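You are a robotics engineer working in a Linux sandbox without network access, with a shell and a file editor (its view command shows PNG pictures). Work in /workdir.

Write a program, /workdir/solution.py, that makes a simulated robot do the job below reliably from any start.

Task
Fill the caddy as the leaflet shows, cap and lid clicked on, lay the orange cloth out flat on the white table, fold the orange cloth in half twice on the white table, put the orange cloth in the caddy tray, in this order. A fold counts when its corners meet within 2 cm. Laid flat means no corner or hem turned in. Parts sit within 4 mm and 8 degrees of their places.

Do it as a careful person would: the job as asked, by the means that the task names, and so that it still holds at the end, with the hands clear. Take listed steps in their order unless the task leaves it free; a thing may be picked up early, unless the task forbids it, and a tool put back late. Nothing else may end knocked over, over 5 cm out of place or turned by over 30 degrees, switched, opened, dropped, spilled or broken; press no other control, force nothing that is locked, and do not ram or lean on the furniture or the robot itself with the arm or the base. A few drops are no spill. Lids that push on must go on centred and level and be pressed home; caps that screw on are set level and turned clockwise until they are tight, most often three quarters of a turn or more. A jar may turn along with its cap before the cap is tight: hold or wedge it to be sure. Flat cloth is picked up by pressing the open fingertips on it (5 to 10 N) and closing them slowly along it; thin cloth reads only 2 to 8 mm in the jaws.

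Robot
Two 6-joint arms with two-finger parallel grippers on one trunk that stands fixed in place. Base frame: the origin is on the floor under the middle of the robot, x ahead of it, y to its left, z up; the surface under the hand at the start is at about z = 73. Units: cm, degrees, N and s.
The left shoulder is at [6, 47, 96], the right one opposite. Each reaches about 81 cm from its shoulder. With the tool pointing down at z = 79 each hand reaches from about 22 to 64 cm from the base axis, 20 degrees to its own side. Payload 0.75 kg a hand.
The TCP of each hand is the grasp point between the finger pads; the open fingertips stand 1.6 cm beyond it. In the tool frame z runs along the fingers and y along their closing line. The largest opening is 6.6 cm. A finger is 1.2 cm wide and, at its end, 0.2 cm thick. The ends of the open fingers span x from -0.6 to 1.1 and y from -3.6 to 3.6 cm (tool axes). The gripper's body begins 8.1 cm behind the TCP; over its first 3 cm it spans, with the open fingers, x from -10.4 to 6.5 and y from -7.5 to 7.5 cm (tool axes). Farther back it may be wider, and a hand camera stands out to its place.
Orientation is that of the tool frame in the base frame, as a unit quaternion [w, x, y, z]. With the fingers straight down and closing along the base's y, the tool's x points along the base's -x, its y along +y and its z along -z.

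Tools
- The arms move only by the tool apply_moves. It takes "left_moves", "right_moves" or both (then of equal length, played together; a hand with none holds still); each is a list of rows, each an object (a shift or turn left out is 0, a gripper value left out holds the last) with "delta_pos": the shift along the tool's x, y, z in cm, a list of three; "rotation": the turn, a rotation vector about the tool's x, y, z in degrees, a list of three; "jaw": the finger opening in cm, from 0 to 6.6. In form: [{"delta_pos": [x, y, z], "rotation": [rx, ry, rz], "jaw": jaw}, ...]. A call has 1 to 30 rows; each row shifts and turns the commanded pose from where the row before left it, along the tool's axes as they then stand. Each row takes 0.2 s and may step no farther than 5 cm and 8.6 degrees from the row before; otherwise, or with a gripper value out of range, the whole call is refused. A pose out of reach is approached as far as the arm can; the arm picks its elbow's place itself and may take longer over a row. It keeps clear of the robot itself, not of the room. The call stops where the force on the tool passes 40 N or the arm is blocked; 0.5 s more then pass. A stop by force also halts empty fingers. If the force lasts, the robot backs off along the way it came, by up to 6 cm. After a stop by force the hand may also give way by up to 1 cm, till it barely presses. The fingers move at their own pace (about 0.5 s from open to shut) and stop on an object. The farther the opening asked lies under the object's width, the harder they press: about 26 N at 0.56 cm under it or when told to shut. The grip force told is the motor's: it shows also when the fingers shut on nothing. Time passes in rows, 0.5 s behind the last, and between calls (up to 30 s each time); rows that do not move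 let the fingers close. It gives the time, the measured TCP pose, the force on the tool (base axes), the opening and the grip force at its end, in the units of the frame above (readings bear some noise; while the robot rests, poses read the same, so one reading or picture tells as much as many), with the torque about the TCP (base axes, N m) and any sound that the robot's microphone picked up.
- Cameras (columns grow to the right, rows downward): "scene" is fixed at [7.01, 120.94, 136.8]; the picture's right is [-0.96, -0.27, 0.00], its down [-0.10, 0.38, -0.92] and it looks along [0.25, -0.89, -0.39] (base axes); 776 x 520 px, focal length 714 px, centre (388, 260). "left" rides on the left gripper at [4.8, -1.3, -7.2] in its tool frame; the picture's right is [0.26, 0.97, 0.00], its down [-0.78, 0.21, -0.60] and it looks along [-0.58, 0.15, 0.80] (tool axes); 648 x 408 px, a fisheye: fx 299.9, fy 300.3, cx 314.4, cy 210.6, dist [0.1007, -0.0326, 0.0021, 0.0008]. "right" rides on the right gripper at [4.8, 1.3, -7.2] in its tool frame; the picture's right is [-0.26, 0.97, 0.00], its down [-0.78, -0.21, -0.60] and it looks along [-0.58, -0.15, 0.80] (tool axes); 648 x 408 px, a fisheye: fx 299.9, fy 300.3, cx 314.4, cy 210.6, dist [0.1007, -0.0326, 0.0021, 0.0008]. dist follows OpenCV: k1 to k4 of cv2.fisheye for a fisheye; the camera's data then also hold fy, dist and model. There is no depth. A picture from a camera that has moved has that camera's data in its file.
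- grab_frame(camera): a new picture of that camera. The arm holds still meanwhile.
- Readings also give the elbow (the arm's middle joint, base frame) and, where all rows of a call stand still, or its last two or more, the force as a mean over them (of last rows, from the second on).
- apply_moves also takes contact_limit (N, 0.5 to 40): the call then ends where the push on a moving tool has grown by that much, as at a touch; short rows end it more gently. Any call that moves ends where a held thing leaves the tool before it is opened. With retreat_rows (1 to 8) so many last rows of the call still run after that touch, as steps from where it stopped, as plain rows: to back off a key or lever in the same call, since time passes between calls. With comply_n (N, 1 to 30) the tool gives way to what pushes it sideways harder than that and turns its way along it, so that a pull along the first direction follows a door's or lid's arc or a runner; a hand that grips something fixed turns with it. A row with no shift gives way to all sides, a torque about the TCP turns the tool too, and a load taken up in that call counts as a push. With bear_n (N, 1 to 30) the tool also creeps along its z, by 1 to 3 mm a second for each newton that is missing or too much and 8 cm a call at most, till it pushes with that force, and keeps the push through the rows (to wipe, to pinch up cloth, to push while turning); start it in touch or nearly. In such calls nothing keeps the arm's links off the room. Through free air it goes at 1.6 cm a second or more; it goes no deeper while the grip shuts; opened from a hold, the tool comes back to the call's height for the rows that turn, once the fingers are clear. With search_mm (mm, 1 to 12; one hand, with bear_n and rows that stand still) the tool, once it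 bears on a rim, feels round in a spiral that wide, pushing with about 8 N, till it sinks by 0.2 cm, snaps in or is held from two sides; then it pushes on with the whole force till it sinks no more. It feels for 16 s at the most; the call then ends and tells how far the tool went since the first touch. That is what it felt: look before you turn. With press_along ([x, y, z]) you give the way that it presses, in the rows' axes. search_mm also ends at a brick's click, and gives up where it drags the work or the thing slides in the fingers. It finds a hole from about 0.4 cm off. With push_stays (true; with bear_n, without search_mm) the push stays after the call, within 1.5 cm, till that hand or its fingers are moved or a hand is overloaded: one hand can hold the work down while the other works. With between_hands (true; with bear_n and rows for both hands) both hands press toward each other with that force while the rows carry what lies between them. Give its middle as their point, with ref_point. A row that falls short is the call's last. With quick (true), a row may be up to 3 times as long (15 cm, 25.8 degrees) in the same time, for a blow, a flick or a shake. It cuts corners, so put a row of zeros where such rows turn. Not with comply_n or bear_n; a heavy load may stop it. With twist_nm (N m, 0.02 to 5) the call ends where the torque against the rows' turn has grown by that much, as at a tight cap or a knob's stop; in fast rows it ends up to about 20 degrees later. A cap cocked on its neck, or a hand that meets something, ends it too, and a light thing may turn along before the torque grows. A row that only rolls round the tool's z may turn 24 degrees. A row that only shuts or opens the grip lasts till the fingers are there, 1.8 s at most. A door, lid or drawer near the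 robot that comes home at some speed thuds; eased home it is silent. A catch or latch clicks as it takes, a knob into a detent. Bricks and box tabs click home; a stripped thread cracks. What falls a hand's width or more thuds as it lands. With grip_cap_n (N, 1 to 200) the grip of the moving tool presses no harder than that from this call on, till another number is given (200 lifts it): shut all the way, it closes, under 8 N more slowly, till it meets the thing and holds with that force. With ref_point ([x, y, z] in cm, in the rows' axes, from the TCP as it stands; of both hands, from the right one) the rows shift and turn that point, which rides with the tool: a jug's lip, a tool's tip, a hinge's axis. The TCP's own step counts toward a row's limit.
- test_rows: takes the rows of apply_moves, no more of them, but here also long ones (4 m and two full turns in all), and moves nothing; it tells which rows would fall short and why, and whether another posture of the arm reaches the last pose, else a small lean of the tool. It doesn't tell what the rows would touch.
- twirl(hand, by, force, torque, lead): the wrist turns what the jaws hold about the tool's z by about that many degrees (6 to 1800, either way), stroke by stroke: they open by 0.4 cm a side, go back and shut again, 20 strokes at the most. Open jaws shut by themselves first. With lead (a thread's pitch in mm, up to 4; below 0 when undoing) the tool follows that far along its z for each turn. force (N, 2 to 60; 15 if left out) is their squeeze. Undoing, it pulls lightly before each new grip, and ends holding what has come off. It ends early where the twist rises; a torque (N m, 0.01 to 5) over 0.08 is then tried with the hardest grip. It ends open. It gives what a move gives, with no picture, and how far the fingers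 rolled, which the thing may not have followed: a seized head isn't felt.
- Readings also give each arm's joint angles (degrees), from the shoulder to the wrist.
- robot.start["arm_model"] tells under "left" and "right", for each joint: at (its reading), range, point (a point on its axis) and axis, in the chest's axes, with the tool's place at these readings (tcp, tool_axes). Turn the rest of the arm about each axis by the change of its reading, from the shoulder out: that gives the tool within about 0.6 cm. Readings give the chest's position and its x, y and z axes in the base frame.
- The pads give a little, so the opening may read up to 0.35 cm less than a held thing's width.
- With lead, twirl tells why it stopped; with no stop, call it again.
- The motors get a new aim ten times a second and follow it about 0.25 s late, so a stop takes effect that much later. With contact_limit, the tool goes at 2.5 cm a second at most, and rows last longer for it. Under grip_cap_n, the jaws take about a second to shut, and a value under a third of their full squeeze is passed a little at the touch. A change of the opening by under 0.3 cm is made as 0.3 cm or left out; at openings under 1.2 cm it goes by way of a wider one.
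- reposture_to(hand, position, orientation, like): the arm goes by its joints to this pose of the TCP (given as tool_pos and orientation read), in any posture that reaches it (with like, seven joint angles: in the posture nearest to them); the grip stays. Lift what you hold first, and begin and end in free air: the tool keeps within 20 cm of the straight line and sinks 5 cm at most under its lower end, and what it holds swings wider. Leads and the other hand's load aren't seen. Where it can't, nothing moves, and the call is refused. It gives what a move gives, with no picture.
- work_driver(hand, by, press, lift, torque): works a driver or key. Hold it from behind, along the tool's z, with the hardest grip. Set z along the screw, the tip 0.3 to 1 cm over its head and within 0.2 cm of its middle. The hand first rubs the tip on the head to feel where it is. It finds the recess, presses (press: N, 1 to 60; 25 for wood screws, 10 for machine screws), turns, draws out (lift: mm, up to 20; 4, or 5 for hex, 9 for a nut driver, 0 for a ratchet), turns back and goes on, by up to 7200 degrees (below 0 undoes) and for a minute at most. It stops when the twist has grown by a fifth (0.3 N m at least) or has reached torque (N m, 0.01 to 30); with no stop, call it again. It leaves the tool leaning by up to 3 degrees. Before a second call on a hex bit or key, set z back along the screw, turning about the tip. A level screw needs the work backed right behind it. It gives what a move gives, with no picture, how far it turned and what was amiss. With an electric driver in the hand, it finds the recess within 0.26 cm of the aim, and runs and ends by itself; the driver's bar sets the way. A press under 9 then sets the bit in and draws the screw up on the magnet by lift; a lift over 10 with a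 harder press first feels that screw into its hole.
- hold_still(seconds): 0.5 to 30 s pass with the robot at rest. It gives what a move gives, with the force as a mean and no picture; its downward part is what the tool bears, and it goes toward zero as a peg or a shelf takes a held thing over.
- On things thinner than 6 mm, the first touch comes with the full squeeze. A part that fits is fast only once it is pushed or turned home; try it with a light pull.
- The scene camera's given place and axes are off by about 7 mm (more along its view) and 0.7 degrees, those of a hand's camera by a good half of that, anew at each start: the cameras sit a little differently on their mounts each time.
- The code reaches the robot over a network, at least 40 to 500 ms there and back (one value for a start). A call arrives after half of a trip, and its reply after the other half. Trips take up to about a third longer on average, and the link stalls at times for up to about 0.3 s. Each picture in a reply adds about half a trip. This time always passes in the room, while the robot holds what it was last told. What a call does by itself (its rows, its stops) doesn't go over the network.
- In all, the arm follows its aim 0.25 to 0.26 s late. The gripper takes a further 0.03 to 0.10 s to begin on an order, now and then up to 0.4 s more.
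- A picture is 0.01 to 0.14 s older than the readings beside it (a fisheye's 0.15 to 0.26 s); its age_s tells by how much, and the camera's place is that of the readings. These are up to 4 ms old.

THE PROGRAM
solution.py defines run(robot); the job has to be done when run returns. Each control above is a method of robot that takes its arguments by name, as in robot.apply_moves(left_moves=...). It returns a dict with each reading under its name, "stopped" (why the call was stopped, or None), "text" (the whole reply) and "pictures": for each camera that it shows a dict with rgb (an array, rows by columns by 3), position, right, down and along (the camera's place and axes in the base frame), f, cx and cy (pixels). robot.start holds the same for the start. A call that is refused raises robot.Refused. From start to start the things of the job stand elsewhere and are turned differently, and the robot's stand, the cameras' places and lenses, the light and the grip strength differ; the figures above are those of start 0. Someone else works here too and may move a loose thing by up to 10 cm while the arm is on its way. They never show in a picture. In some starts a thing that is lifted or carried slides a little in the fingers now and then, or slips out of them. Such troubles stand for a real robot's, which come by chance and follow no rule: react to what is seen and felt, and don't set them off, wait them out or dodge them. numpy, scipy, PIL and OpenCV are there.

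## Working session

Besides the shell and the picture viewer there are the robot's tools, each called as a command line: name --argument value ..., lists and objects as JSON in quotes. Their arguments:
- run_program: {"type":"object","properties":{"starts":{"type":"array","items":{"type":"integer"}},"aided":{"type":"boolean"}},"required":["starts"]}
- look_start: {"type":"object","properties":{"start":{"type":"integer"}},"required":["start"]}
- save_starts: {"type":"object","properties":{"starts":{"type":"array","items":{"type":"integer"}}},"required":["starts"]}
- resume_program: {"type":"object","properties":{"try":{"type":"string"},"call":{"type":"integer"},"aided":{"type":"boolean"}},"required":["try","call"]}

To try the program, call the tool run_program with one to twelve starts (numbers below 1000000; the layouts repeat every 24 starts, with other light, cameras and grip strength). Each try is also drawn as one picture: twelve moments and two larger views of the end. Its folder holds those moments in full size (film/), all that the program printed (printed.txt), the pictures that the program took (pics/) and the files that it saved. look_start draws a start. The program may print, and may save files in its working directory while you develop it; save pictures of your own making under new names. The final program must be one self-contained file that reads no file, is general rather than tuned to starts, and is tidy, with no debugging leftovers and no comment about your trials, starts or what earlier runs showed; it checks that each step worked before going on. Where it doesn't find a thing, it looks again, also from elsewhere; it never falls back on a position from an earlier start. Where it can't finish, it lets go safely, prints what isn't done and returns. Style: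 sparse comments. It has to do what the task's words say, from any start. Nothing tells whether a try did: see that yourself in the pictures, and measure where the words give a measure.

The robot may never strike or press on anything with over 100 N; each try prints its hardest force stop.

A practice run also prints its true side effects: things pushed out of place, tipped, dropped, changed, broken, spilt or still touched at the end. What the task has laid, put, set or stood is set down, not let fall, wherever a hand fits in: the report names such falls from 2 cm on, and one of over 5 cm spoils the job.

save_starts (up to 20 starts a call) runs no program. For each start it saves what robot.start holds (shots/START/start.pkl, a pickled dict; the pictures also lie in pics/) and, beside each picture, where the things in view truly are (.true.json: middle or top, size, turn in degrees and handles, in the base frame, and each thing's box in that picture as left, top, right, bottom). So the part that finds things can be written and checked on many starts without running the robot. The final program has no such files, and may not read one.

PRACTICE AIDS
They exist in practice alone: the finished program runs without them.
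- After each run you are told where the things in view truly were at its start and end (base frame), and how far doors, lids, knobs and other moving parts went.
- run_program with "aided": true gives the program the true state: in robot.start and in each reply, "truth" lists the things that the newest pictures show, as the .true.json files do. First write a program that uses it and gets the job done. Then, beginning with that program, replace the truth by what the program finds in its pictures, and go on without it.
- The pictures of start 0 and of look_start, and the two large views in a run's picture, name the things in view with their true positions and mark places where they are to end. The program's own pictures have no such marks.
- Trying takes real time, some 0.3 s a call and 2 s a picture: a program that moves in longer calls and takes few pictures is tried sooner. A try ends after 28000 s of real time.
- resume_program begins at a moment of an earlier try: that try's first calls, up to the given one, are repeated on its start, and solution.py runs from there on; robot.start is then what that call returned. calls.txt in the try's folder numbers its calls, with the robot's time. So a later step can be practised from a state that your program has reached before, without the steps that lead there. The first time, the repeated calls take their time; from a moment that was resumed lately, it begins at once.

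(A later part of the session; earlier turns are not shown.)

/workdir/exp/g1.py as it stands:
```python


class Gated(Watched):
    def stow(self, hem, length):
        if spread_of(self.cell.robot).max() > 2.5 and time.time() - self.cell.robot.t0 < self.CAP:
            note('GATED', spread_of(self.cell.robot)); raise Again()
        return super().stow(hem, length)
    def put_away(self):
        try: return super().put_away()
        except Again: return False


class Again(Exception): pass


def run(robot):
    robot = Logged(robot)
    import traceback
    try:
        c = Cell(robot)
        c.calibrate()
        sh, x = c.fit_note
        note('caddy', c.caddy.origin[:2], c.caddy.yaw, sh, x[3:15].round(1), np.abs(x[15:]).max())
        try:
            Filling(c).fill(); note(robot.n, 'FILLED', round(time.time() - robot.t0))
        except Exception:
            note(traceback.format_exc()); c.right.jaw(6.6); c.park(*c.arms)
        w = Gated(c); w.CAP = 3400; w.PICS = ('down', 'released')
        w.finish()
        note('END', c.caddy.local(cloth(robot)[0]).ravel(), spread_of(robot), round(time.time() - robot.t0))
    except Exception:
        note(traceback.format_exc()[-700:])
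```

```bash
cd /workdir && python tmp/sv.py 1.0 6 062_start197:7-8 062_start198:7-9 062_start198:19-21 062_start200:9-11 062_start201:18-20 062_start202:8-9 062_start202:16-18 062_start203:17-20 062_start205:17-19 062_start208:16-18 2>&1 | tail -3; cat tmp/sv.py | head -20
```

```text
import sys,glob,cv2,numpy as np
# usage: sv.py scale maxcols run...   one row of surveys per run
sc=float(sys.argv[1]); mc=int(sys.argv[2]); rows=[]
for r in sys.argv[3:]:
    lo,hi=0,99
    if ':' in r: r,x=r.split(':'); lo,hi=map(int,x.split('-'))
    fs=sorted(glob.glob('runs/'+r+'/s[0-9][0-9].png'))[lo:hi]
    ims=[cv2.resize(cv2.imread(f),None,fx=sc,fy=sc,interpolation=cv2.INTER_AREA) for f in fs]
    for k in range(0,len(ims),mc):
        part=ims[k:k+mc]; rows.append(np.hstack(part+[np.zeros_like(ims[0])]*(mc-len(part))))
w=max(r.shape[1] for r in rows)
cv2.imwrite('tmp/m.png',np.vstack([np.pad(r,((0,2),(0,w-r.shape[1]),(0,0))) for r in rows]))
```

```bash
cd /workdir && wc -l src/*.py exp/common.py exp/clothlog.py exp/g1.py && cat src/h_fold.py
```

```text
    80 src/a_core.py
   135 src/b_view.py
   355 src/c_models.py
   318 src/d_arm.py
   152 src/e_cell.py
   144 src/f_sheet.py
   512 src/g_cloth.py
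   210 src/h_fold.py
   320 src/i_fill.py
    74 exp/common.py
    51 exp/clothlog.py
    32 exp/g1.py
  2383 total


# ---------------------------------------------------------------- folding it and putting it away

class Folding(Spreading):
    FOLD, TAUT = 13.0, 12.9  # the fold's distance from the corners, and the length of a taut half
    SLACK, INSET, LEAN = 1.0, 5.5, (40, 35, 10)

    def sighted(self, hem, target):
        """Where the corner that a hem is carried to lies now."""
        sheet = Sheet([hem.arm.look()], level=TABLE + hem.level + 0.15 * hem.layers)
        for way, other in ((hem.inward, -hem.along), (-hem.along, hem.inward)) if sheet.found else ():
            edge = sheet.edge_from(target - 3 * way - np.arange(1.5, 4, 0.25)[:, None] * other, way)
            target = target if edge is None else target + (edge - 3) * way
        self.note_step('land %s' % hem.arm.side[0], target.round(1))
        return target

    def left_behind(self, hem):
        """Whether the right hand's camera shows a layer still lying where the lifted corner was."""
        sheet = Sheet([self.right.look()])
        ahead, aside = np.mgrid[2:6.1:0.5, 2:4.1:0.5]
        points = hem.corner + ahead[..., None] * hem.inward + aside[..., None] * hem.along
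        self.note_step('land behind', (sheet.depth(points) > 0).mean() if sheet.found else -1)
        return sheet.found and (sheet.depth(points) > 0).mean() > 0.4

    def turn_over(self, hems, targets, out):
        """Draws hems out by a shift, then peels the cloth up till its corners come to lie on the targets.

        Gives whether they lie smooth; None if it gave up.
        """
        if not self.take(hems):
            return None
        targets, layers = [target + out for target in targets], hems[0].layers

        def poses(angle, slack, twist=0.0, risen=1.0, drawn=1.0):
            """The hands at an angle about the fold, or on their way there."""
            goals = {}
            for hem, target in zip(hems, targets):
                ahead, z = (self.TAUT + 0.4 * (layers > 1) - hem.depth - slack) * toward(angle)
                p = target + (hem.inset + (0.2 if layers > 1 else -0.25)) * hem.along + (ahead - self.FOLD) * hem.inward
                p += (1 - risen) * (hem.pin + drawn * out - p)
                lean = 8 + risen * np.interp(angle, (30, 45, 80), self.LEAN) if layers > 1 else min(8 + 7 * risen, 5 * (p[0] - 27))
                goals[hem.arm] = hem.pose(p, (0.3 * layers + z) * (0.2 + 0.8 * max(risen, 0) ** 0.8), -lean, *hem.bearing(risen, twist))
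            return parted(goals, 0.7)

        def through(shares, drawn=1.0):
            way = [poses(80, 1.0, 18, risen, drawn) for risen in shares]
            self.cell.go({hem.arm: [goals[hem.arm] for goals in way] for hem in hems}, step=2.2, rest=1)
            return self.holding(hems)

        def put_back(shares):
            self.note_step('LEFT BEHIND')
            through([*shares, 0.1, 0], 0)
            self.cell.play({hem.arm: hem.combing(-1) for hem in hems})

        if not through((0, 0.15, 0.3, 0.6, 1)) or layers > 1 and self.left_behind(hems[0]):
            return put_back([0.6, 0.3])
        for angle, slack, twist in ((45, 0.55, 8), (30, 0, 0)):
            if layers == 1 or twist:
                targets = [self.sighted(hem, target) for hem, target in zip(hems, targets)]
            self.cell.creep(poses(angle, slack, twist), 1.0)
            self.note_step('over', [tip_of(q).round(1) for q in poses(angle, slack, twist).values()])
        slack = self.SLACK / layers
        self.cell.creep(poses(15, 0.7 * slack), 1.0)
        landing = poses(6, slack)
        for share in (0.8, 1):
            self.cell.go({arm: [raised(arm.aim, share * min(0, tip_of(q)[2] - arm.tip[2]))] for arm, q in landing.items()}, step=0.6)
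        self.note_step('down', [tip_of(q).round(1) for q in landing.values()])
        self.cell.play({hem.arm: hem.drawing_off(slack) if layers > 1 else hem.combing(1, slack) for hem in hems})
        self.note_step('released')
        self.middle = np.mean([target + SIDE / 4 * (hem.along - hem.inward) for hem, target in zip(hems, targets)], 0)
        return targets

    def slide(self, arm, start, goal, yaw, by=0.0):
        """Stands the open fingertips on the folded cloth, slides them to a point and turns them by an angle."""
        def on_way(share, z):
            return arm.eased(tip_pose(at(start + share * (goal - start), z), yaw + share * by, 12 * toward(yaw + share * by)), 0.5)

        self.cell.park(*[other for other in self.cell.arms if other is not arm])
        arm.go(on_way(0, 90), on_way(0, TABLE + 4.5), step=4.8, jaw=6.6 if by else 2.0)
        arm.creep(on_way(0, TABLE + 1.5), 0.9)
        arm.press(12, rest=4)
        self.note_step('slide0', arm.tip.round(1), arm.now[3:].round(1))
        z, steps = tip_of(arm.aim)[2], int(max(norm(goal - start) / 0.7, abs(by) / 6.5)) + 2
        self.cell.press({arm: arm.rows([on_way(min(1, k / steps), z) for k in range(1, steps + 2)])}, 12)
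        self.cell.press({arm: arm.rows([arm.aim + np.r_[s * (goal - arm.tip[:2]), 0, 0, 0, 0] for s in (0.4, 0.8, 1.1, 1.1)])}, 12)
        self.note_step('slide1', arm.tip.round(1), arm.now[3:].round(1))
        arm.go(raised(arm.aim, 2), raised(arm.aim, 7), step=1.5)
        self.middle = goal

    def folded(self, sheet, length, slack=0.0):
        """Whether the outline is that of an evenly folded cloth."""
        a, b, c, _ = box_of(sheet)
        short, long = sorted((norm(b - a), norm(c - a)))
        self.note_step('box %.2f x %.2f fill %.3f' % (long, short, sheet.area / short / long))
        return (-2.2 - slack < long - length < 1.8 + slack and -0.6 - slack < short - SIDE / 2 < 1.5 + slack
                and sheet.area > 0.82 * short * long)

    def far_hems(self, sheet):
        """The far hems and the near corners of the flat cloth, if it lies well and both hands can take hold."""
        near_right, near_left, far_right, far_left = in_order(sheet.quad()[0])
        inward = unit(near_left + near_right - far_left - far_right)
        hems = [Hem(arm, sheet, corner, arm.sign * across(inward), inward, inset=2.8)
                for arm, corner in zip(self.cell.arms, (far_left, far_right))]
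        for hem in hems:
            hem.facing = heading(hem.along)
        placed = abs(sheet.middle[1] - self.centre_for(SIDE)) < 5 and sheet.middle[0] < self.front + 20
        return placed and inward[0] < -0.95 and self.plan(hems) and (hems, [near_left, near_right])

    def first_fold(self):
        hems, targets = self.lay_flat(self.far_hems)
        out = max(0.5, max(self.front + 1.5, 28) - min(target[0] for target in targets))
        corners = self.turn_over(hems, targets, -out * hems[0].inward)
        self.doubtful = corners and corners[0][0]
        smooth = corners and all(self.groom(hem.arm, corner, unit(hem.along - hem.inward), 2, 3) < 2.6
                                 for hem, corner in zip(hems, corners))
        self.note_step('FOLD1', smooth)
        return smooth

    def way_to_place(self, corner, target):
        """The shift that brings the folded cloth's right end to where the left hand can stand nearly upright on it."""
        x = max(self.front + 2.5, 28.5) + max(0, corner[0] - target[0] - 1)
        y = next((y for y in np.arange(-8, 0, 0.5) if self.left.spare(tip_pose(vec(x + self.INSET, y, TABLE - 1), 0, (4, 0))) > 1), 0)
        return vec(x, max(y - 0.5, self.right_end + 5)) - corner

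    def second_fold(self):
        """Slides the folded cloth to where the left hand can turn its right end over like a page."""
        depths, slides = [3.5, 4.2, 3.2], 0
        while depths and slides < 4:
            sheet = self.survey()
            corner, target, spine, _ = box_of(sheet)
            inward, shift = unit(target - corner), self.way_to_place(corner, target)
            if not self.folded(sheet, SIDE, 0.6 * bool(slides)) or inward[1] < 0.9:
                return False
            hem = Hem(self.left, sheet, corner, unit(spine - corner), inward, layers=2)
            hem.facing = heading(hem.along)
            if (min(corner[0], target[0]) > self.front + 0.5 and np.abs(shift).max() < 4
                    and self.plan([hem]) and abs(hem.stance.pitch) + abs(hem.stance.skew) <= 12 + 4 * slides):
                short = min(1.5, self.groom(self.left, corner, unit(inward + hem.along), 2, 1, 1.0))
                hem.wanted = self.INSET, depths.pop(0) + 0.4 * short
                self.right.fly(self.cell.facing(self.right, at(corner + (2, -27), TABLE + 27), at(corner + 6 * inward, TABLE)))
                corners = self.turn_over([hem], [target], vec(0, 0))
                self.note_step('FOLD2', bool(corners))
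                if corners:
                    return self.folded(self.survey(), SIDE / 2, 1.0) and all(
                        self.groom(self.left, corners[0] + ahead * hem.along, unit(side * hem.along - inward), 4, 1, smooth) < 2.6
                        for ahead, side, smooth in ((0, 1, 1.0), (SIDE / 2, -1, 1.7)))
            else:
                self.slide(self.left, sheet.middle, sheet.middle + shift + capped(shift, 1.0), 0)
                slides, self.doubtful = slides + 1, None
        return False

    def stow(self, hem, length):
        """Takes the cloth by its last fold and trails it over the tray's wall."""
        arm, inward = hem.arm, hem.inward
        self.cell.park(self.left)
        self.cell.find_caddy(arm)
        caddy = self.cell.caddy
        turned = wrap(caddy.yaw + 90 - heading(inward))
        if not self.take([hem]):
            return
        x, start = hem.inset - hem.wanted[0] + 0.5, arm.tip[:2]
        side = caddy.world([x, caddy.local(arm.tip)[1], 0])[:2] - start
        arm.go(*[hem.pose(start - out * inward + share * side, z, 8, share * (turned - hem.stance.skew))
                 for out, z, share in ((1, 3, 0), (2, 8, 0.1), (3, 10.5, 0.6), (5, 10, 1.1))], step=2)
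        self.note_step('stow up')
        end, turned = max(-6.5, 6.3 - length + hem.depth), turned - hem.stance.skew
        for ahead, z in ((min(20, caddy.local(arm.tip)[1] - 4), 7), (9, 6.5), (1, 5.5), (max(end - 1, -7), 4)):
            self.middle = arm.tip[:2] + (0, 5)
            if not self.holding([hem]):
                return
            arm.go(hem.pose(caddy.world([x, ahead, 0]), z, 25, turned, 14), step=2.2)
            self.note_step('trail')
        arm.creep(hem.pose(caddy.world([x, end, 0]), 2.4, 25, turned, 14), 0.8)
        self.note_step('stow down', caddy.local(arm.tip))
        self.let_go([hem], -toward(caddy.yaw + 90) / 2)

    def in_tray(self):
        """The cloth's outline if it lies in the tray."""
        view = self.cell.look_from(self.right, self.right.viewing(self.cell.caddy.origin, 32, 0))
        sheet, caddy = Sheet([view], level=TABLE + 1.2), self.cell.caddy.seen_in(view, 1.5, 0.7)
        caddy = caddy if caddy and caddy.share > 0.5 else self.cell.caddy
        if sheet.found:
            outline, self.middle = (sheet.outline - caddy.origin[:2]) @ caddy.R[:2, :2], sheet.middle
            self.note_step('landed in tray', outline.min(0), outline.max(0), caddy.share if caddy is not self.cell.caddy else 0)
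            return sheet if np.abs(outline).max() < Caddy.HALF + 1 else None

    def put_away(self):
        for attempt in range(6):
            sheet = self.survey()
            if not self.folded(sheet, SIDE / 2, 0.4):
                return False
            corner, loose, other, _ = box_of(sheet)
            hem = Hem(self.right, sheet, corner, unit(other - corner), unit(loose - corner), 0, 4, inset=norm(other - corner) / 2, depth=3.0)
            hem.facing = heading(hem.along)
            if self.plan([hem]) and abs(hem.stance.pitch) + abs(hem.stance.skew) <= 16 + 8 * attempt:
                self.stow(hem, norm(loose - corner))
                sheet = self.in_tray()
                if sheet:
                    return self.folded(sheet, SIDE / 2, 1.5)
            else:
                goal = vec(max(self.front + 9.5, 35), max(self.right_end + 12, 2))
                self.slide(self.left, sheet.middle, goal, 0)
        return False

    def finish(self):
        for _ in range(10):
            if self.first_fold() and self.second_fold() and self.put_away():
                return
        raise Trouble('the cloth would not fold evenly')
```

```bash
cd /workdir && cat src/g_cloth.py
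```

```text
# ---------------------------------------------------------------- taking hold of the cloth

Stance = collections.namedtuple('Stance', 'cost q shut skew pitch opening')


class Grip:
    """A hand's hold near a corner of the cloth. along leads from the corner along an edge, inward away from that edge.

    skew is how far the fingers' closing line is turned for the sake of reach, spin how far the cloth is turned once lifted.
    """

    def __init__(self, arm, sheet, corner, along, inward, spin=0.0, layers=1):
        self.arm, self.sheet, self.corner, self.along, self.inward = arm, sheet, corner, along, inward
        self.spin, self.layers, self.stance, self.facing = spin, layers, None, -45 * arm.sign

    def follow(self, sheet, within):
        if sheet.found:
            seen = sheet.corner_near(self.corner, within)
            self.sheet, self.corner = sheet, seen.p if seen else self.corner

    def stances(self, balls, front, attempt):
        """Poses on the table that are within reach and clear of the balls, near the one chosen before if there is one."""
        arm, stances = self.arm, []
        balls = sunk(balls[np.linalg.norm(balls[:, :2] - self.corner, axis=1) < 28], 0, 4)
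        spare, room = (0.4, 0.5) if self.stance else (1.0, 0.9)
        for skew in self.SKEWS:
            closing = self.closing() + skew
            middle, opening, misfit = self.place(toward(closing), attempt)
            if misfit > 7 or middle[0] - opening / 2 * abs(toward(closing)[0]) < front + 0.3:
                continue
            for yaw in (arm.yaw_at(middle, closing + s) for s in (-90, 90)):
                twist = abs(self.hanging_yaw(yaw, skew) - self.facing)
                if twist > 150 or self.stance and abs(yaw - self.stance.q[3]) > 35:
                    continue
                for pitch in range(-36, 37, 4):
                    q, shut = (tip_pose(at(middle + shift * toward(closing), TABLE), yaw, pitch * toward(yaw) + roll * toward(closing))
                               for shift, roll in ((0, self.roll(opening, attempt)),
                                                   (self.pull(opening), self.roll(0, attempt) + self.DEFLECTION)))
                    if (all(arm.spare(raised(p, -1)) > spare for p in (q, shut))
                            and min(clearance(q, opening, balls), clearance(shut, 0, balls)) > room):
                        stances.append(Stance(misfit + 0.025 * abs(pitch) + 0.02 * abs(skew) + 0.006 * twist,
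                                              q, shut, skew, pitch, opening))
        return stances

    def hanging_yaw(self, yaw, skew):
        return yaw + self.spin

    def line(self):
        return toward(self.closing() + self.stance.skew)

    def rolled(self, q, by, shift=0.0):
        return tip_pose(tip_of(q) + at(shift * self.line(), 0), q[3], q[4:] + by * self.line())

    def roll(self, gap, attempt):
        return 0.0

    def pull(self, opening):
        return 0.0

    def pinned(self):
        return None

    def shutting(self, shares, attempt):
        """Rows that narrow the opening to shares of what it is."""
        arm, q = self.arm, self.arm.aim
        actual = (arm.now[4:] - self.stance.pitch * toward(self.stance.q[3])) @ self.line()
        poses = [self.rolled(q, self.roll(arm.gap * s, attempt) + self.DEFLECTION * (1 - s) - actual, self.pull(arm.gap) * (1 - s))
                 for s in shares]
        return [dict(row, jaw=float(arm.gap * s)) for row, s in zip(arm.rows(poses), shares)]

    def chewing(self):
        """Rows that twist the shut fingers to and fro, which flattens a stiff roll of cloth between them."""
        q = self.arm.aim
        return self.arm.rows([tip_pose(tip_of(q), q[3] + by, q[4:]) for by in (8, 16, 8, 0, -8, -16, -8, 0, 0)], 0)


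class Pinch(Grip):
    """Both fingertips stand on the cloth, at least a margin inside its outline, and gather its top layer."""
    SKEWS, FORCE, PARTING, DEFLECTION = range(-90, 90, 15), 8, 4.5, 0

    def __init__(self, *args, margin=0.7, **more):
        super().__init__(*args, **more)
        self.margin = margin

    def closing(self):
        return heading(self.along)

    def place(self, line, attempt):
        opening = 4.0 + 0.5 * attempt
        middles = self.corner + np.moveaxis(np.mgrid[-9:9.1:0.25, -9:9.1:0.25], 0, -1).reshape(-1, 2)
        inside = np.min([self.sheet.depth(middles + s * (opening / 2 + 0.1) * line + t * across(line))
                         for s in (-1, 1) for t in (-0.5, 0.5)], axis=0)
        costs = np.linalg.norm(middles - self.corner - self.along, axis=1) + 5 * np.maximum(self.margin + 0.2 * attempt - inside, 0)
        return middles[costs.argmin()], opening, costs.min() - 1.5 * (self.margin - 0.7)


class Hem(Grip):
    """One finger pins the cloth while the other, on the table, pushes its edge up between them."""
    SKEWS, FORCE, PARTING, DEFLECTION, THICK, MARGIN = range(-40, 41, 10), 14, 1.7, 2, 0.11, 1.0

    def __init__(self, *args, inset=1.7, depth=2.3, **more):
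        super().__init__(*args, **more)
        self.wanted, self.inset, self.depth, self.level, self.pin = (inset, depth), inset, depth, 0.0, None

    def closing(self):
        return heading(self.inward)

    def hanging_yaw(self, yaw, skew):
        return yaw - skew + self.spin

    def roll(self, gap, attempt):
        """The lean that keeps the outer finger on the table while the inner one stands on the cloth."""
        return min(7.0, math.degrees(self.THICK * self.layers / max(gap, 1.6))) + (0, -1.5, 2)[attempt]

    def pull(self, opening):
        """How far the hand moves inward as it shuts. More than keeps the inner finger still takes the lower layers too."""
        return opening * {1: 0.5, 2: 0.6, 4: 0.72}[self.layers]

    def to_edge(self, pin, line):
        steps = np.arange(0, 6, 0.05)
        inside = np.max([self.sheet.depth(pin - steps[:, None] * line + t * across(line)) for t in (-0.6, 0, 0.6)], 0)
        return steps[np.argmax(np.r_[inside[:-1] < 0, True])]

    def place(self, line, attempt):
        inset, depth = self.wanted
        pins = self.corner + depth * self.inward + np.arange(inset, inset + 5, 0.2)[:, None] * self.along
        k = int(np.argmax(self.sheet.depth(pins) > 1.0))
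        opening = self.to_edge(pins[k], line) + self.MARGIN
        return pins[k] - opening / 2 * line, opening, 2 + 0.2 * k if 2.4 < opening < 6.3 else math.inf

    def pinned(self):
        """Notes which point of the cloth the inner finger stands on. Gives the shift that the hand needs, if any."""
        arm, line, opening = self.arm, self.line(), self.stance.opening
        self.level = 0.6 * (arm.tip[2] - TABLE - 0.1 * self.layers)
        self.follow(Sheet(*self.sheet.groups, [arm.look()], level=arm.tip[2]), 1.5)
        self.pin = arm.tip[:2] + opening / 2 * line
        self.depth, self.inset = (self.pin - self.corner) @ self.inward, (self.pin - self.corner) @ self.along
        margin, aside = opening - self.to_edge(self.pin, line), max(self.wanted[0] - self.inset, 0)
        self.margin_note = margin
        if abs(margin - self.MARGIN) > 0.75 or aside > 0.7:
            return capped((margin - self.MARGIN) * line + aside * self.along, 1.5)

    def bearing(self, share, twist):
        """The turn and the pitch on the way over. The twist brings the target into the camera's view."""
        turned = twist * np.sign(across(self.along) @ self.inward) - self.stance.skew
        return share * turned, self.stance.pitch + share * (6 * (self.layers == 1) - self.stance.pitch)

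    def combing(self, sign, more=0.0):
        """Rows that let a hem go and comb it down with the rear finger, inward or, with a negative sign, outward."""
        q, way = self.arm.now, sign * self.inward
        stroke, last = (self.depth + 1.5 + more) * (way - 0.2 * self.along), (q[4:] @ toward(q[3])) * toward(q[3]) + 10 * way
        shares, gaps = (0, 0.05, 0.15, 0.3, 0.45, 0.6, 0.75, 0.9, 1, 1, 1), (1, 1.5, 2.2, 3) + (4,) * 7
        heights = TABLE + self.level + 0.2 * self.layers + vec(1.1, 1.1, 1.0, 0.9, 0.9, 0.9, 0.9, 0.9, 0.9, 2, 5)
        return self.arm.tracing([tip_pose(at(tip_of(q)[:2] + share * stroke, z), q[3], q[4:] + min(1, k / 4) * (last - q[4:]))
                                 for k, (share, z) in enumerate(zip(shares, heights))], gaps)

    def drawing_off(self, more):
        """Rows that lift the upper one of the leaning fingers and draw the lower one out from under the hem."""
        q, length = self.arm.now, self.depth + 0.5 + more
        upward = axes(q)[:, 1] * np.sign(axes(q)[2, 1])
        way = [(0, 0, gap) for gap in (1.2, 2.4, 3.6, 3.6)] + [(ahead, 0, 3.6) for ahead in np.linspace(0.6, length, 6)]
        way += [(length + 0.5, up, 3.6) for up in (2, 5)]
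        return self.arm.tracing([q + np.r_[at(ahead * self.inward, up) + gap / 2 * upward, 0, 0, 0] for ahead, up, gap in way],
                                [gap for _, _, gap in way])

    def pose(self, p, z, lean, turned=0.0, pitch=None):
        """The hand over a point, leaned inward and turned from the way it took hold, and pitched as the reach asks."""
        yaw, line = self.stance.q[3] + turned, toward(self.closing() + self.stance.skew + turned)
        wanted = self.stance.pitch if pitch is None else pitch
        poses = [tip_pose(at(p, TABLE + self.level + z), yaw, lean * line + pitch * toward(yaw))
                 for pitch in sorted(range(-40, 41, 2), key=lambda pitch: abs(pitch - wanted))]
        return next((q for q in poses if self.arm.spare(q) > 0.7), max(poses, key=self.arm.spare))


class Wipe(Grip):
    """One finger pins the cloth some way inward of a point while the other, opening just above it, strokes over that point."""
    SKEWS, FORCE, DEFLECTION = range(-30, 31, 15), 8, 0

    def __init__(self, arm, point, inward):
        super().__init__(arm, None, point, None, inward)

    def closing(self):
        return heading(self.inward)

    def place(self, line, attempt):
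        return self.corner + 1.2 * line, 6.2, 0

    def stances(self, balls, front, attempt):
        self.facing = self.arm.aim[3]
        return super().stances(balls, front - 4, attempt)

    def roll(self, gap, attempt):
        return -4.0

    def pull(self, opening):
        return opening / 2 - 0.3

    def opening(self):
        actual = (self.arm.now[4:] - self.stance.pitch * toward(self.stance.q[3])) @ self.line()
        gaps = np.r_[np.linspace(0.6, self.stance.opening, 9), self.stance.opening]
        poses = [self.rolled(self.arm.aim, self.roll(gap, 0) - actual, -self.pull(gap)) for gap in gaps]
        return [dict(row, jaw=float(gap)) for row, gap in zip(self.arm.rows(poses), gaps)]


class Handling:
    def __init__(self, cell):
        self.cell, self.left, self.right = cell, cell.left, cell.right
        self.middle, self.front = vec(46, cell.caddy.origin[1] + 26), None

    def survey(self):
        """The cloth's outline from high up, with both hands clear of it."""
        for attempt in range(4):
            target = at(np.clip(self.middle, (36, -14), (50, 14)), TABLE)
            self.cell.go({arm: [raised(arm.aim, max(0, 82 - arm.aim[2])), arm.viewing(target, 48, -85 * arm.sign, (0, -7 * arm.sign))]
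                          for arm in self.cell.arms}, step=4.8, jaw=6.6, rest=1)
            self.views = [[self.right.look()]]
            sheet = Sheet(*self.views)
            if not sheet.whole or self.front is None:
                self.views.insert(0, [self.left.look()])
                sheet = Sheet(*self.views)
            if self.front is None:
                self.front, _, self.right_end, self.left_end = self.cell.free_table(sum(self.views, self.cell.views))
            if sheet.found and (sheet.whole or attempt):
                self.middle = sheet.middle
                return sheet
            self.middle = sheet.middle if sheet.found else vec(40, (-14, 14, 0, 0)[attempt])
        raise Trouble('the cloth was not found')

    def plan(self, grips, held=(), attempt=0):
        """Chooses the grips' stances so that the hands also keep clear of each other. Tells whether there are any."""
        balls, options = np.vstack([self.cell.obstacles()] + [hand_balls(grip.arm.now) for grip in held]), []
        for grip in grips:
            options.append(grip.stances(balls, self.front, attempt))
            if not options[-1]:
                return False
        costs = sum(np.ix_(*[[stance.cost for stance in stances] for stances in options]))
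        if len(grips) > 1:
            opened = np.array([sunk(hand_balls(stance.q), -3, 0, 3) for stance in options[1]])
            shut = np.array([hand_balls(stance.shut) for stance in options[1]])
            room = np.array([np.minimum(clearance(stance.q, stance.opening, opened), clearance(stance.shut, 0, shut))
                             for stance in options[0]])
            costs = costs + np.where(room > 0.5, 0.5 * np.maximum(2 - room, 0), math.inf)
        if costs.min() == math.inf:
            return False
        for grip, stances, k in zip(grips, options, np.unravel_index(costs.argmin(), costs.shape)):
            grip.stance = stances[k]
        return True

    def hover(self, grips):
        ways = {}
        for grip in grips:
            over = grip.arm.eased(raised(grip.stance.q, 7))
            ways[grip.arm] = [grip.arm.eased(raised(over, np.clip(grip.arm.aim[2] - over[2], 0, 9))), over]
        self.cell.go(ways, step=4.8, jaw=4.5, rest=1)

    def close(self, grips, attempt):
        """Stands the open fingertips down, presses and shuts them slowly, with all hands at once."""
        cell = self.cell
        poses = {grip.arm: grip.stance.q for grip in grips}
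        cell.go({arm: [raised(q, 3.2)] for arm, q in poses.items()}, jaw={grip.arm: grip.stance.opening for grip in grips})
        cell.creep({arm: raised(q, 0.9) for arm, q in poses.items()}, 0.7, False)
        for grip in grips:
            for tries_left in (2, 1, 0):
                grip.arm.press(grip.FORCE + attempt, rest=4)
                shift = grip.pinned()
                if shift is None or not tries_left:
                    break
                self.note_step('repin', shift, grip.margin_note)
                q = tip_pose(grip.arm.tip + at(shift, 0), grip.stance.q[3], grip.stance.q[4:])
                grip.arm.creep(raised(grip.arm.now, 1.2), 0.7, False)
                grip.arm.creep(raised(q, 1.2), 0.7, False)
                grip.arm.creep(raised(q, 0.2), 0.5, False)
        for _ in range(3):
            shares = np.r_[np.linspace(1, 0, int(max(arm.gap for arm in poses) / 0.45) + 2)[1:], 0, 0]
            stopped = cell.press({grip.arm: grip.shutting(shares, attempt) for grip in grips},
                                 float(np.mean([grip.FORCE for grip in grips])) + attempt)
            if stopped in (None, 'out of reach'):
                break
        if stopped:
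            cell.play({arm: [{'jaw': 0.0}] * 3 for arm in poses})
        thick = [grip for grip in grips if grip.arm.gap > 0.42 and grip.layers < 4]
        if thick:
            self.note_step('chew')
        if thick and cell.press({grip.arm: grip.chewing() for grip in thick}, 6):
            cell.play({arm: [{'jaw': 0.0}] * 2 for arm in poses})

    def wipe(self, arm, point, inward):
        grip = Wipe(arm, point, inward)
        if self.plan([grip]):
            start = grip.stance.shut
            arm.go(arm.eased(raised(start, np.clip(arm.aim[2] - start[2], 4, 16))), raised(start, 3.5), step=4.8, jaw=0.6)
            arm.creep(raised(start, 1), 0.7, False)
            arm.press(grip.FORCE, rest=5)
            self.note_step('wipe0', point.round(1), grip.stance.skew, grip.stance.pitch)
            self.cell.press({arm: grip.opening()}, grip.FORCE)
            arm.go(raised(arm.aim, 2), raised(arm.aim, 5), step=2)
        else:
            self.note_step('no wipe')

    def groom(self, arm, corner, inward, layers, rounds, smooth=0.6):
        """Strokes the top layer out toward a corner till it lies smooth. Gives how far in it is still creased."""
        self.cell.park(*[other for other in self.cell.arms if other is not arm])
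        for k in range(rounds + 1):
            arm.go(raised(arm.aim, max(0, TABLE + 6 - arm.tip[2])),
                   arm.eased(arm.viewing(at(corner + 3 * inward, TABLE), 21, -45 * arm.sign)), step=4.8, jaw=6.6, rest=1)
            sheet = Sheet([arm.look()], level=TABLE + 0.1 + 0.12 * layers)
            if not sheet.found:
                return SIDE
            seen = sheet.corner_near(corner, 2.5) or sheet.corner_near(corner, 4.5)
            corner = seen.p if seen and abs(seen.angle - 90) < 20 else corner
            creased = sheet.creased(corner, inward)
            self.note_step('landed %s %d' % (arm.side[0], k), corner.round(1), bool(seen), 'creased', creased)
            if k == rounds or creased < max(smooth, (0, 1.4, 2, 2)[k] + 0.5 * (k > 0 and layers > 2)):
                return creased
            way = toward(heading(inward) + (0, 20, -20)[k])
            for back in np.arange(math.ceil(max(0, 1.414 * creased - 3.3) / 3.3), -1, -1) * 3.3:
                self.wipe(arm, corner + back * way, way)

    def take(self, grips):
        """Looks closely and takes hold; a hand that misses tries again. Tells whether all hands hold the cloth."""
        held, empty = [], grips
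        for attempt in range(3):
            self.hover(empty)
            expected = [grip.corner for grip in empty]
            for grip in empty:
                grip.follow(Sheet(*self.views, [grip.arm.look()], level=TABLE + 0.15 * grip.layers), 3.0)
            moved = max(norm(grip.corner - corner) for grip, corner in zip(empty, expected))
            if not self.plan(empty, held, attempt):
                self.note_step('no plan' if attempt or moved > 1.8 else 'old plan', moved)
                if attempt or moved > 1.8:
                    break
            self.close(empty, attempt)
            for grip in empty:
                self.note_grasp(grip, attempt)
            held = [grip for grip in grips if 0.07 < grip.arm.gap < 1.6]
            empty = [grip for grip in grips if grip not in held]
            if not empty:
                return True
            self.cell.go({grip.arm: [raised(grip.arm.aim, 2)] for grip in empty}, jaw=2.0)
        self.let_go(held, vec(0, 0))
        return False

    def holding(self, grips):
        return all(grip.arm.gap > 0.07 for grip in grips)

    def let_go(self, grips, away):
        """Opens a little and draws the fingers back along themselves, then up."""
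        if grips:
            self.cell.play({grip.arm: [{'jaw': float(j), 'delta_pos': [0, 0, -0.002]} for j in np.linspace(1, grip.PARTING, 3)]
                            for grip in grips})
            self.cell.go({grip.arm: [raised(grip.arm.aim + np.r_[at(out * away, 0) - back * axes(grip.arm.aim)[:, 2], 0, 0, 0], up)
                                     for back, out, up in ((1, 0.9, 0), (2.5, 1.5, 0.5), (2.5, 1.5, 4.5))] for grip in grips}, step=1.5)

    def note_grasp(self, *a):
        pass

    def note_step(self, *a):
        pass


# ---------------------------------------------------------------- laying it out

class Spreading(Handling):
    def __init__(self, cell):
        super().__init__(cell)
        self.doubtful, self.hems_only, self.lifts, self.chance = None, False, 0, np.random.default_rng(1)

    def centre_for(self, width):
        """Where along the table a cloth of some width is within both hands' reach and clear of other things."""
        low, high = self.right_end + width / 2 + (6.5 if width < 31 else 9), self.left_end - width / 2 - 4
        return float(np.clip(1, low, high)) if low < high else (low + high) / 2

    def pairs(self, sheet, daring, stuck=False):
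        """Grips for both hands to lift the cloth by, the likeliest first."""
        options, share = [], sheet.area / SIDE ** 2
        for a, b in itertools.permutations(sheet.corners, 2):
            length, line, edge = norm(b.p - a.p), unit(b.p - a.p), sheet.between(a, b)
            stray = np.abs((edge - a.p) @ across(line)).max()
            doubtful = self.doubtful is not None and max(abs(c.p[0] - self.doubtful) for c in (a, b)) < 6
            if share > 0.4 and 16 < length < SIDE + 2.5 and stray < 2.5 and len(edge) * sheet.STEP < 1.3 * length:
                score = (2 + (0.15 if share > 0.62 else 0.04) * min(length - 26, 0) + 0.4 * (a.trueness + b.trueness)
                         - 0.1 * stray - (0.35 if share > 0.62 else 1) * doubtful)
                ends = [(a, line, across(line)), (b, -line, across(line))]
            elif length > 11 and a.index < b.index:
                score = (length / 40 - 0.35 * doubtful
                         + sum(0.2 * np.clip((130 - c.angle) / 40, 0, 1) - 0.06 * min(c.blunt, 2) for c in (a, b)))
                ends = [(c, c.sides[0], across(c.sides[0])) if c.runs[0] > c.runs[1] else (c, c.sides[1], -across(c.sides[1]))
                        for c in (a, b)]
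            else:
                continue
            options.append((score + 0.15 * abs(line[1]) + daring * self.chance.normal(), ends))

        def grip(arm, hems, spin, corner, *ways):
            if hems and (self.hems_only or share > (0.62 if corner.trueness > 0.3 else 0.86)):
                return Hem(arm, sheet, corner.p, *ways, spin)
            return Pinch(arm, sheet, corner.p, *ways, spin, margin=3.0 if stuck and corner.angle > 70 else 0.7)

        choices = [(score + hems * (0.6 if share > 0.9 else 0.01), hems, sorted(ends, key=lambda end: -end[0].p[1]))
                   for score, ends in sorted(options, key=lambda option: -option[0])[:8]
                   for hems in {False, self.hems_only or share > 0.62}]
        for _, hems, ends in sorted(choices, key=lambda choice: -choice[0]):
            for a, b in (ends, ends[::-1]):
                spin = wrap(90 - heading(a[0].p - b[0].p))
                if abs(spin) < 105:
                    yield [grip(arm, hems, spin, *end) for arm, end in zip(self.cell.arms, (a, b))]

    def abreast(self, grips, span, x, z):
        """Poses of both hands that hold the cloth across the table, leaned apart as far as they need to be."""
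        y = self.centre_for(span + 3.5)
        return parted({g.arm: g.arm.tip_at(vec(x, y + g.arm.sign * span / 2, TABLE + z), g.hanging_yaw(g.stance.q[3], g.stance.skew))
                       for g in grips}, 2)

    def carry(self, grips, span, way, step=3.0):
        poses = [self.abreast(grips, span, self.front + x, z) for x, z in way]
        return self.cell.go({grip.arm: [p[grip.arm] for p in poses] for grip in grips}, step) is None and self.holding(grips)

    def lift(self, grips, span):
        """Raises both hands and turns them about their middle till they are abreast."""
        goals, start = self.abreast(grips, span, self.front + 7, 30), (self.left.tip + self.right.tip) / 2
        shift, ways = sum(map(tip_of, goals.values())) / 2 - start, {}
        for grip in grips:
            q, ways[grip.arm] = grip.arm.aim, []
            for share, z in ((0, 8), (0.25, 18), (0.5, 24), (0.75, 28)):
                R = turn([0, 0, share * grip.spin])
                tip = at(start + share * shift + R @ (grip.arm.tip - start), grip.arm.tip[2] + z)
                ways[grip.arm].append(tip_pose(tip, q[3] + share * grip.spin, R[:2, :2] @ q[4:]))
            ways[grip.arm].append(goals[grip.arm])
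        self.cell.go(ways)

    def spread(self, grips):
        """Lifts the cloth, draws it taut, and trails it over the table's edge, which wipes it smooth."""
        span = norm((self.left.tip - self.right.tip)[:2]) - 0.5
        self.lift(grips, span)
        while span < 35 and self.holding(grips):
            wanted = span + 2.2
            self.carry(grips, wanted, [(7, 30)])
            span = min(wanted, norm(self.left.tip - self.right.tip) + 0.5)
            if wanted - span > 0.7:
                span -= 1.1
                break
        self.note_step('taut', span)
        end = np.interp(span, (28, 32), (SIDE - 0.6, 22))
        if self.holding(grips) and self.carry(grips, span, [(-4, 30), (-4, 30), (-4, 30), (-4, 13)], 2.5):
            self.note_step('hang')
            if self.carry(grips, span, [(8, 10), (end - 8, 5.5), (end - 2.5, 2)]):
                span += 1.5
            self.carry(grips, span, [(end, 0.8)], 1.5)
            self.note_step('laid')
        else:
            self.carry(grips, span, [(4, 28), (end - 4, 1)])
        self.doubtful, self.middle = self.front + end, vec(self.front + 16, self.centre_for(span + 3.5))
        self.let_go(grips, vec(1, 0))

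    def shake_out(self, sheet):
        """Lifts the cloth by one corner and trails it across the middle of the table."""
        corners = sorted(sheet.corners, key=lambda c: c.angle + 15 * self.chance.normal())
        grips = [(Hem if self.hems_only else Pinch)(arm, sheet, c.p, c.sides[0], across(c.sides[0]))
                 for c in corners for arm in sorted(self.cell.arms, key=lambda arm: -arm.sign * c.p[1])]
        grip = next((grip for grip in grips if self.plan([grip])), None)
        if grip is None:
            return False
        arm, y = grip.arm, self.centre_for(26)
        self.cell.park(*[other for other in self.cell.arms if other is not arm])
        if not self.take([grip]):
            return False
        way = [arm.tip_at(vec(self.front + x, y + arm.sign * side, TABLE + z))
               for x, side, z in ((16, -13, 38), (16, -12, 31), (14, 0, 17), (13, 8, 4), (13, 9, 0.6))]
        arm.go(raised(arm.aim, 8), raised(arm.aim, 22), *way)
        self.let_go([grip], vec(0, arm.sign))
        self.doubtful, self.middle = None, vec(self.front + 15, y)
        return True

    def is_flat(self, sheet, slack=0.0):
        corners, stray = sheet.quad()
        if stray > 1.5 + slack or sheet.area < (0.96 - 0.05 * slack) * SIDE ** 2:
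            return False
        sides, diagonals = (np.linalg.norm(corners - np.roll(corners, k, 0), axis=1) for k in (1, 2))
        return (sides.min() > SIDE - 1.9 - slack and (sides + np.roll(sides, 2)).min() > 2 * SIDE - 3.4 - slack
                and diagonals.min() > 1.414 * SIDE - 2.4 - slack
                and corners[:, 0].min() > self.front - 1.2)

    def tidied(self, sheet):
        """A cloth that lies nearly flat, with its corners stroked out."""
        if sheet.quad()[1] > 3 or sheet.area < 0.88 * SIDE ** 2:
            return sheet
        near_right, near_left, far_right, far_left = box_of(sheet)
        for arm, corner in ((self.left, far_left), (self.left, near_left), (self.right, near_right), (self.right, far_right)):
            self.groom(arm, corner, unit(sheet.middle - corner), 1, 2)
        return self.survey()

    def lay_flat(self, ready):
        """Lifts and lays the cloth till it lies flat and ready(sheet) gives something, which is returned."""
        areas = []
        for lift in range(30 - self.lifts):
            sheet = self.tidied(self.survey())
            areas.append(sheet.area / SIDE ** 2)
            result = self.is_flat(sheet, min(1.3, 0.3 + 0.5 * sum(area > 0.9 for area in areas[:-1]))) and ready(sheet)
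            if result:
                return result
            self.lifts += 1
            stuck = len(areas) > 2 and 0.42 < min(areas[-3:]) and max(areas[-3:]) < 0.56
            grips = next((pair for pair in self.pairs(sheet, min(0.03 * lift, 0.3), stuck) if self.plan(pair)), None)
            if grips and self.take(grips):
                self.spread(grips)
                areas, self.hems_only = [] if stuck else areas, False
            elif not grips and self.shake_out(sheet):
                self.hems_only = False
            else:
                self.hems_only = not self.hems_only
        raise Trouble('the cloth would not lie flat')
```

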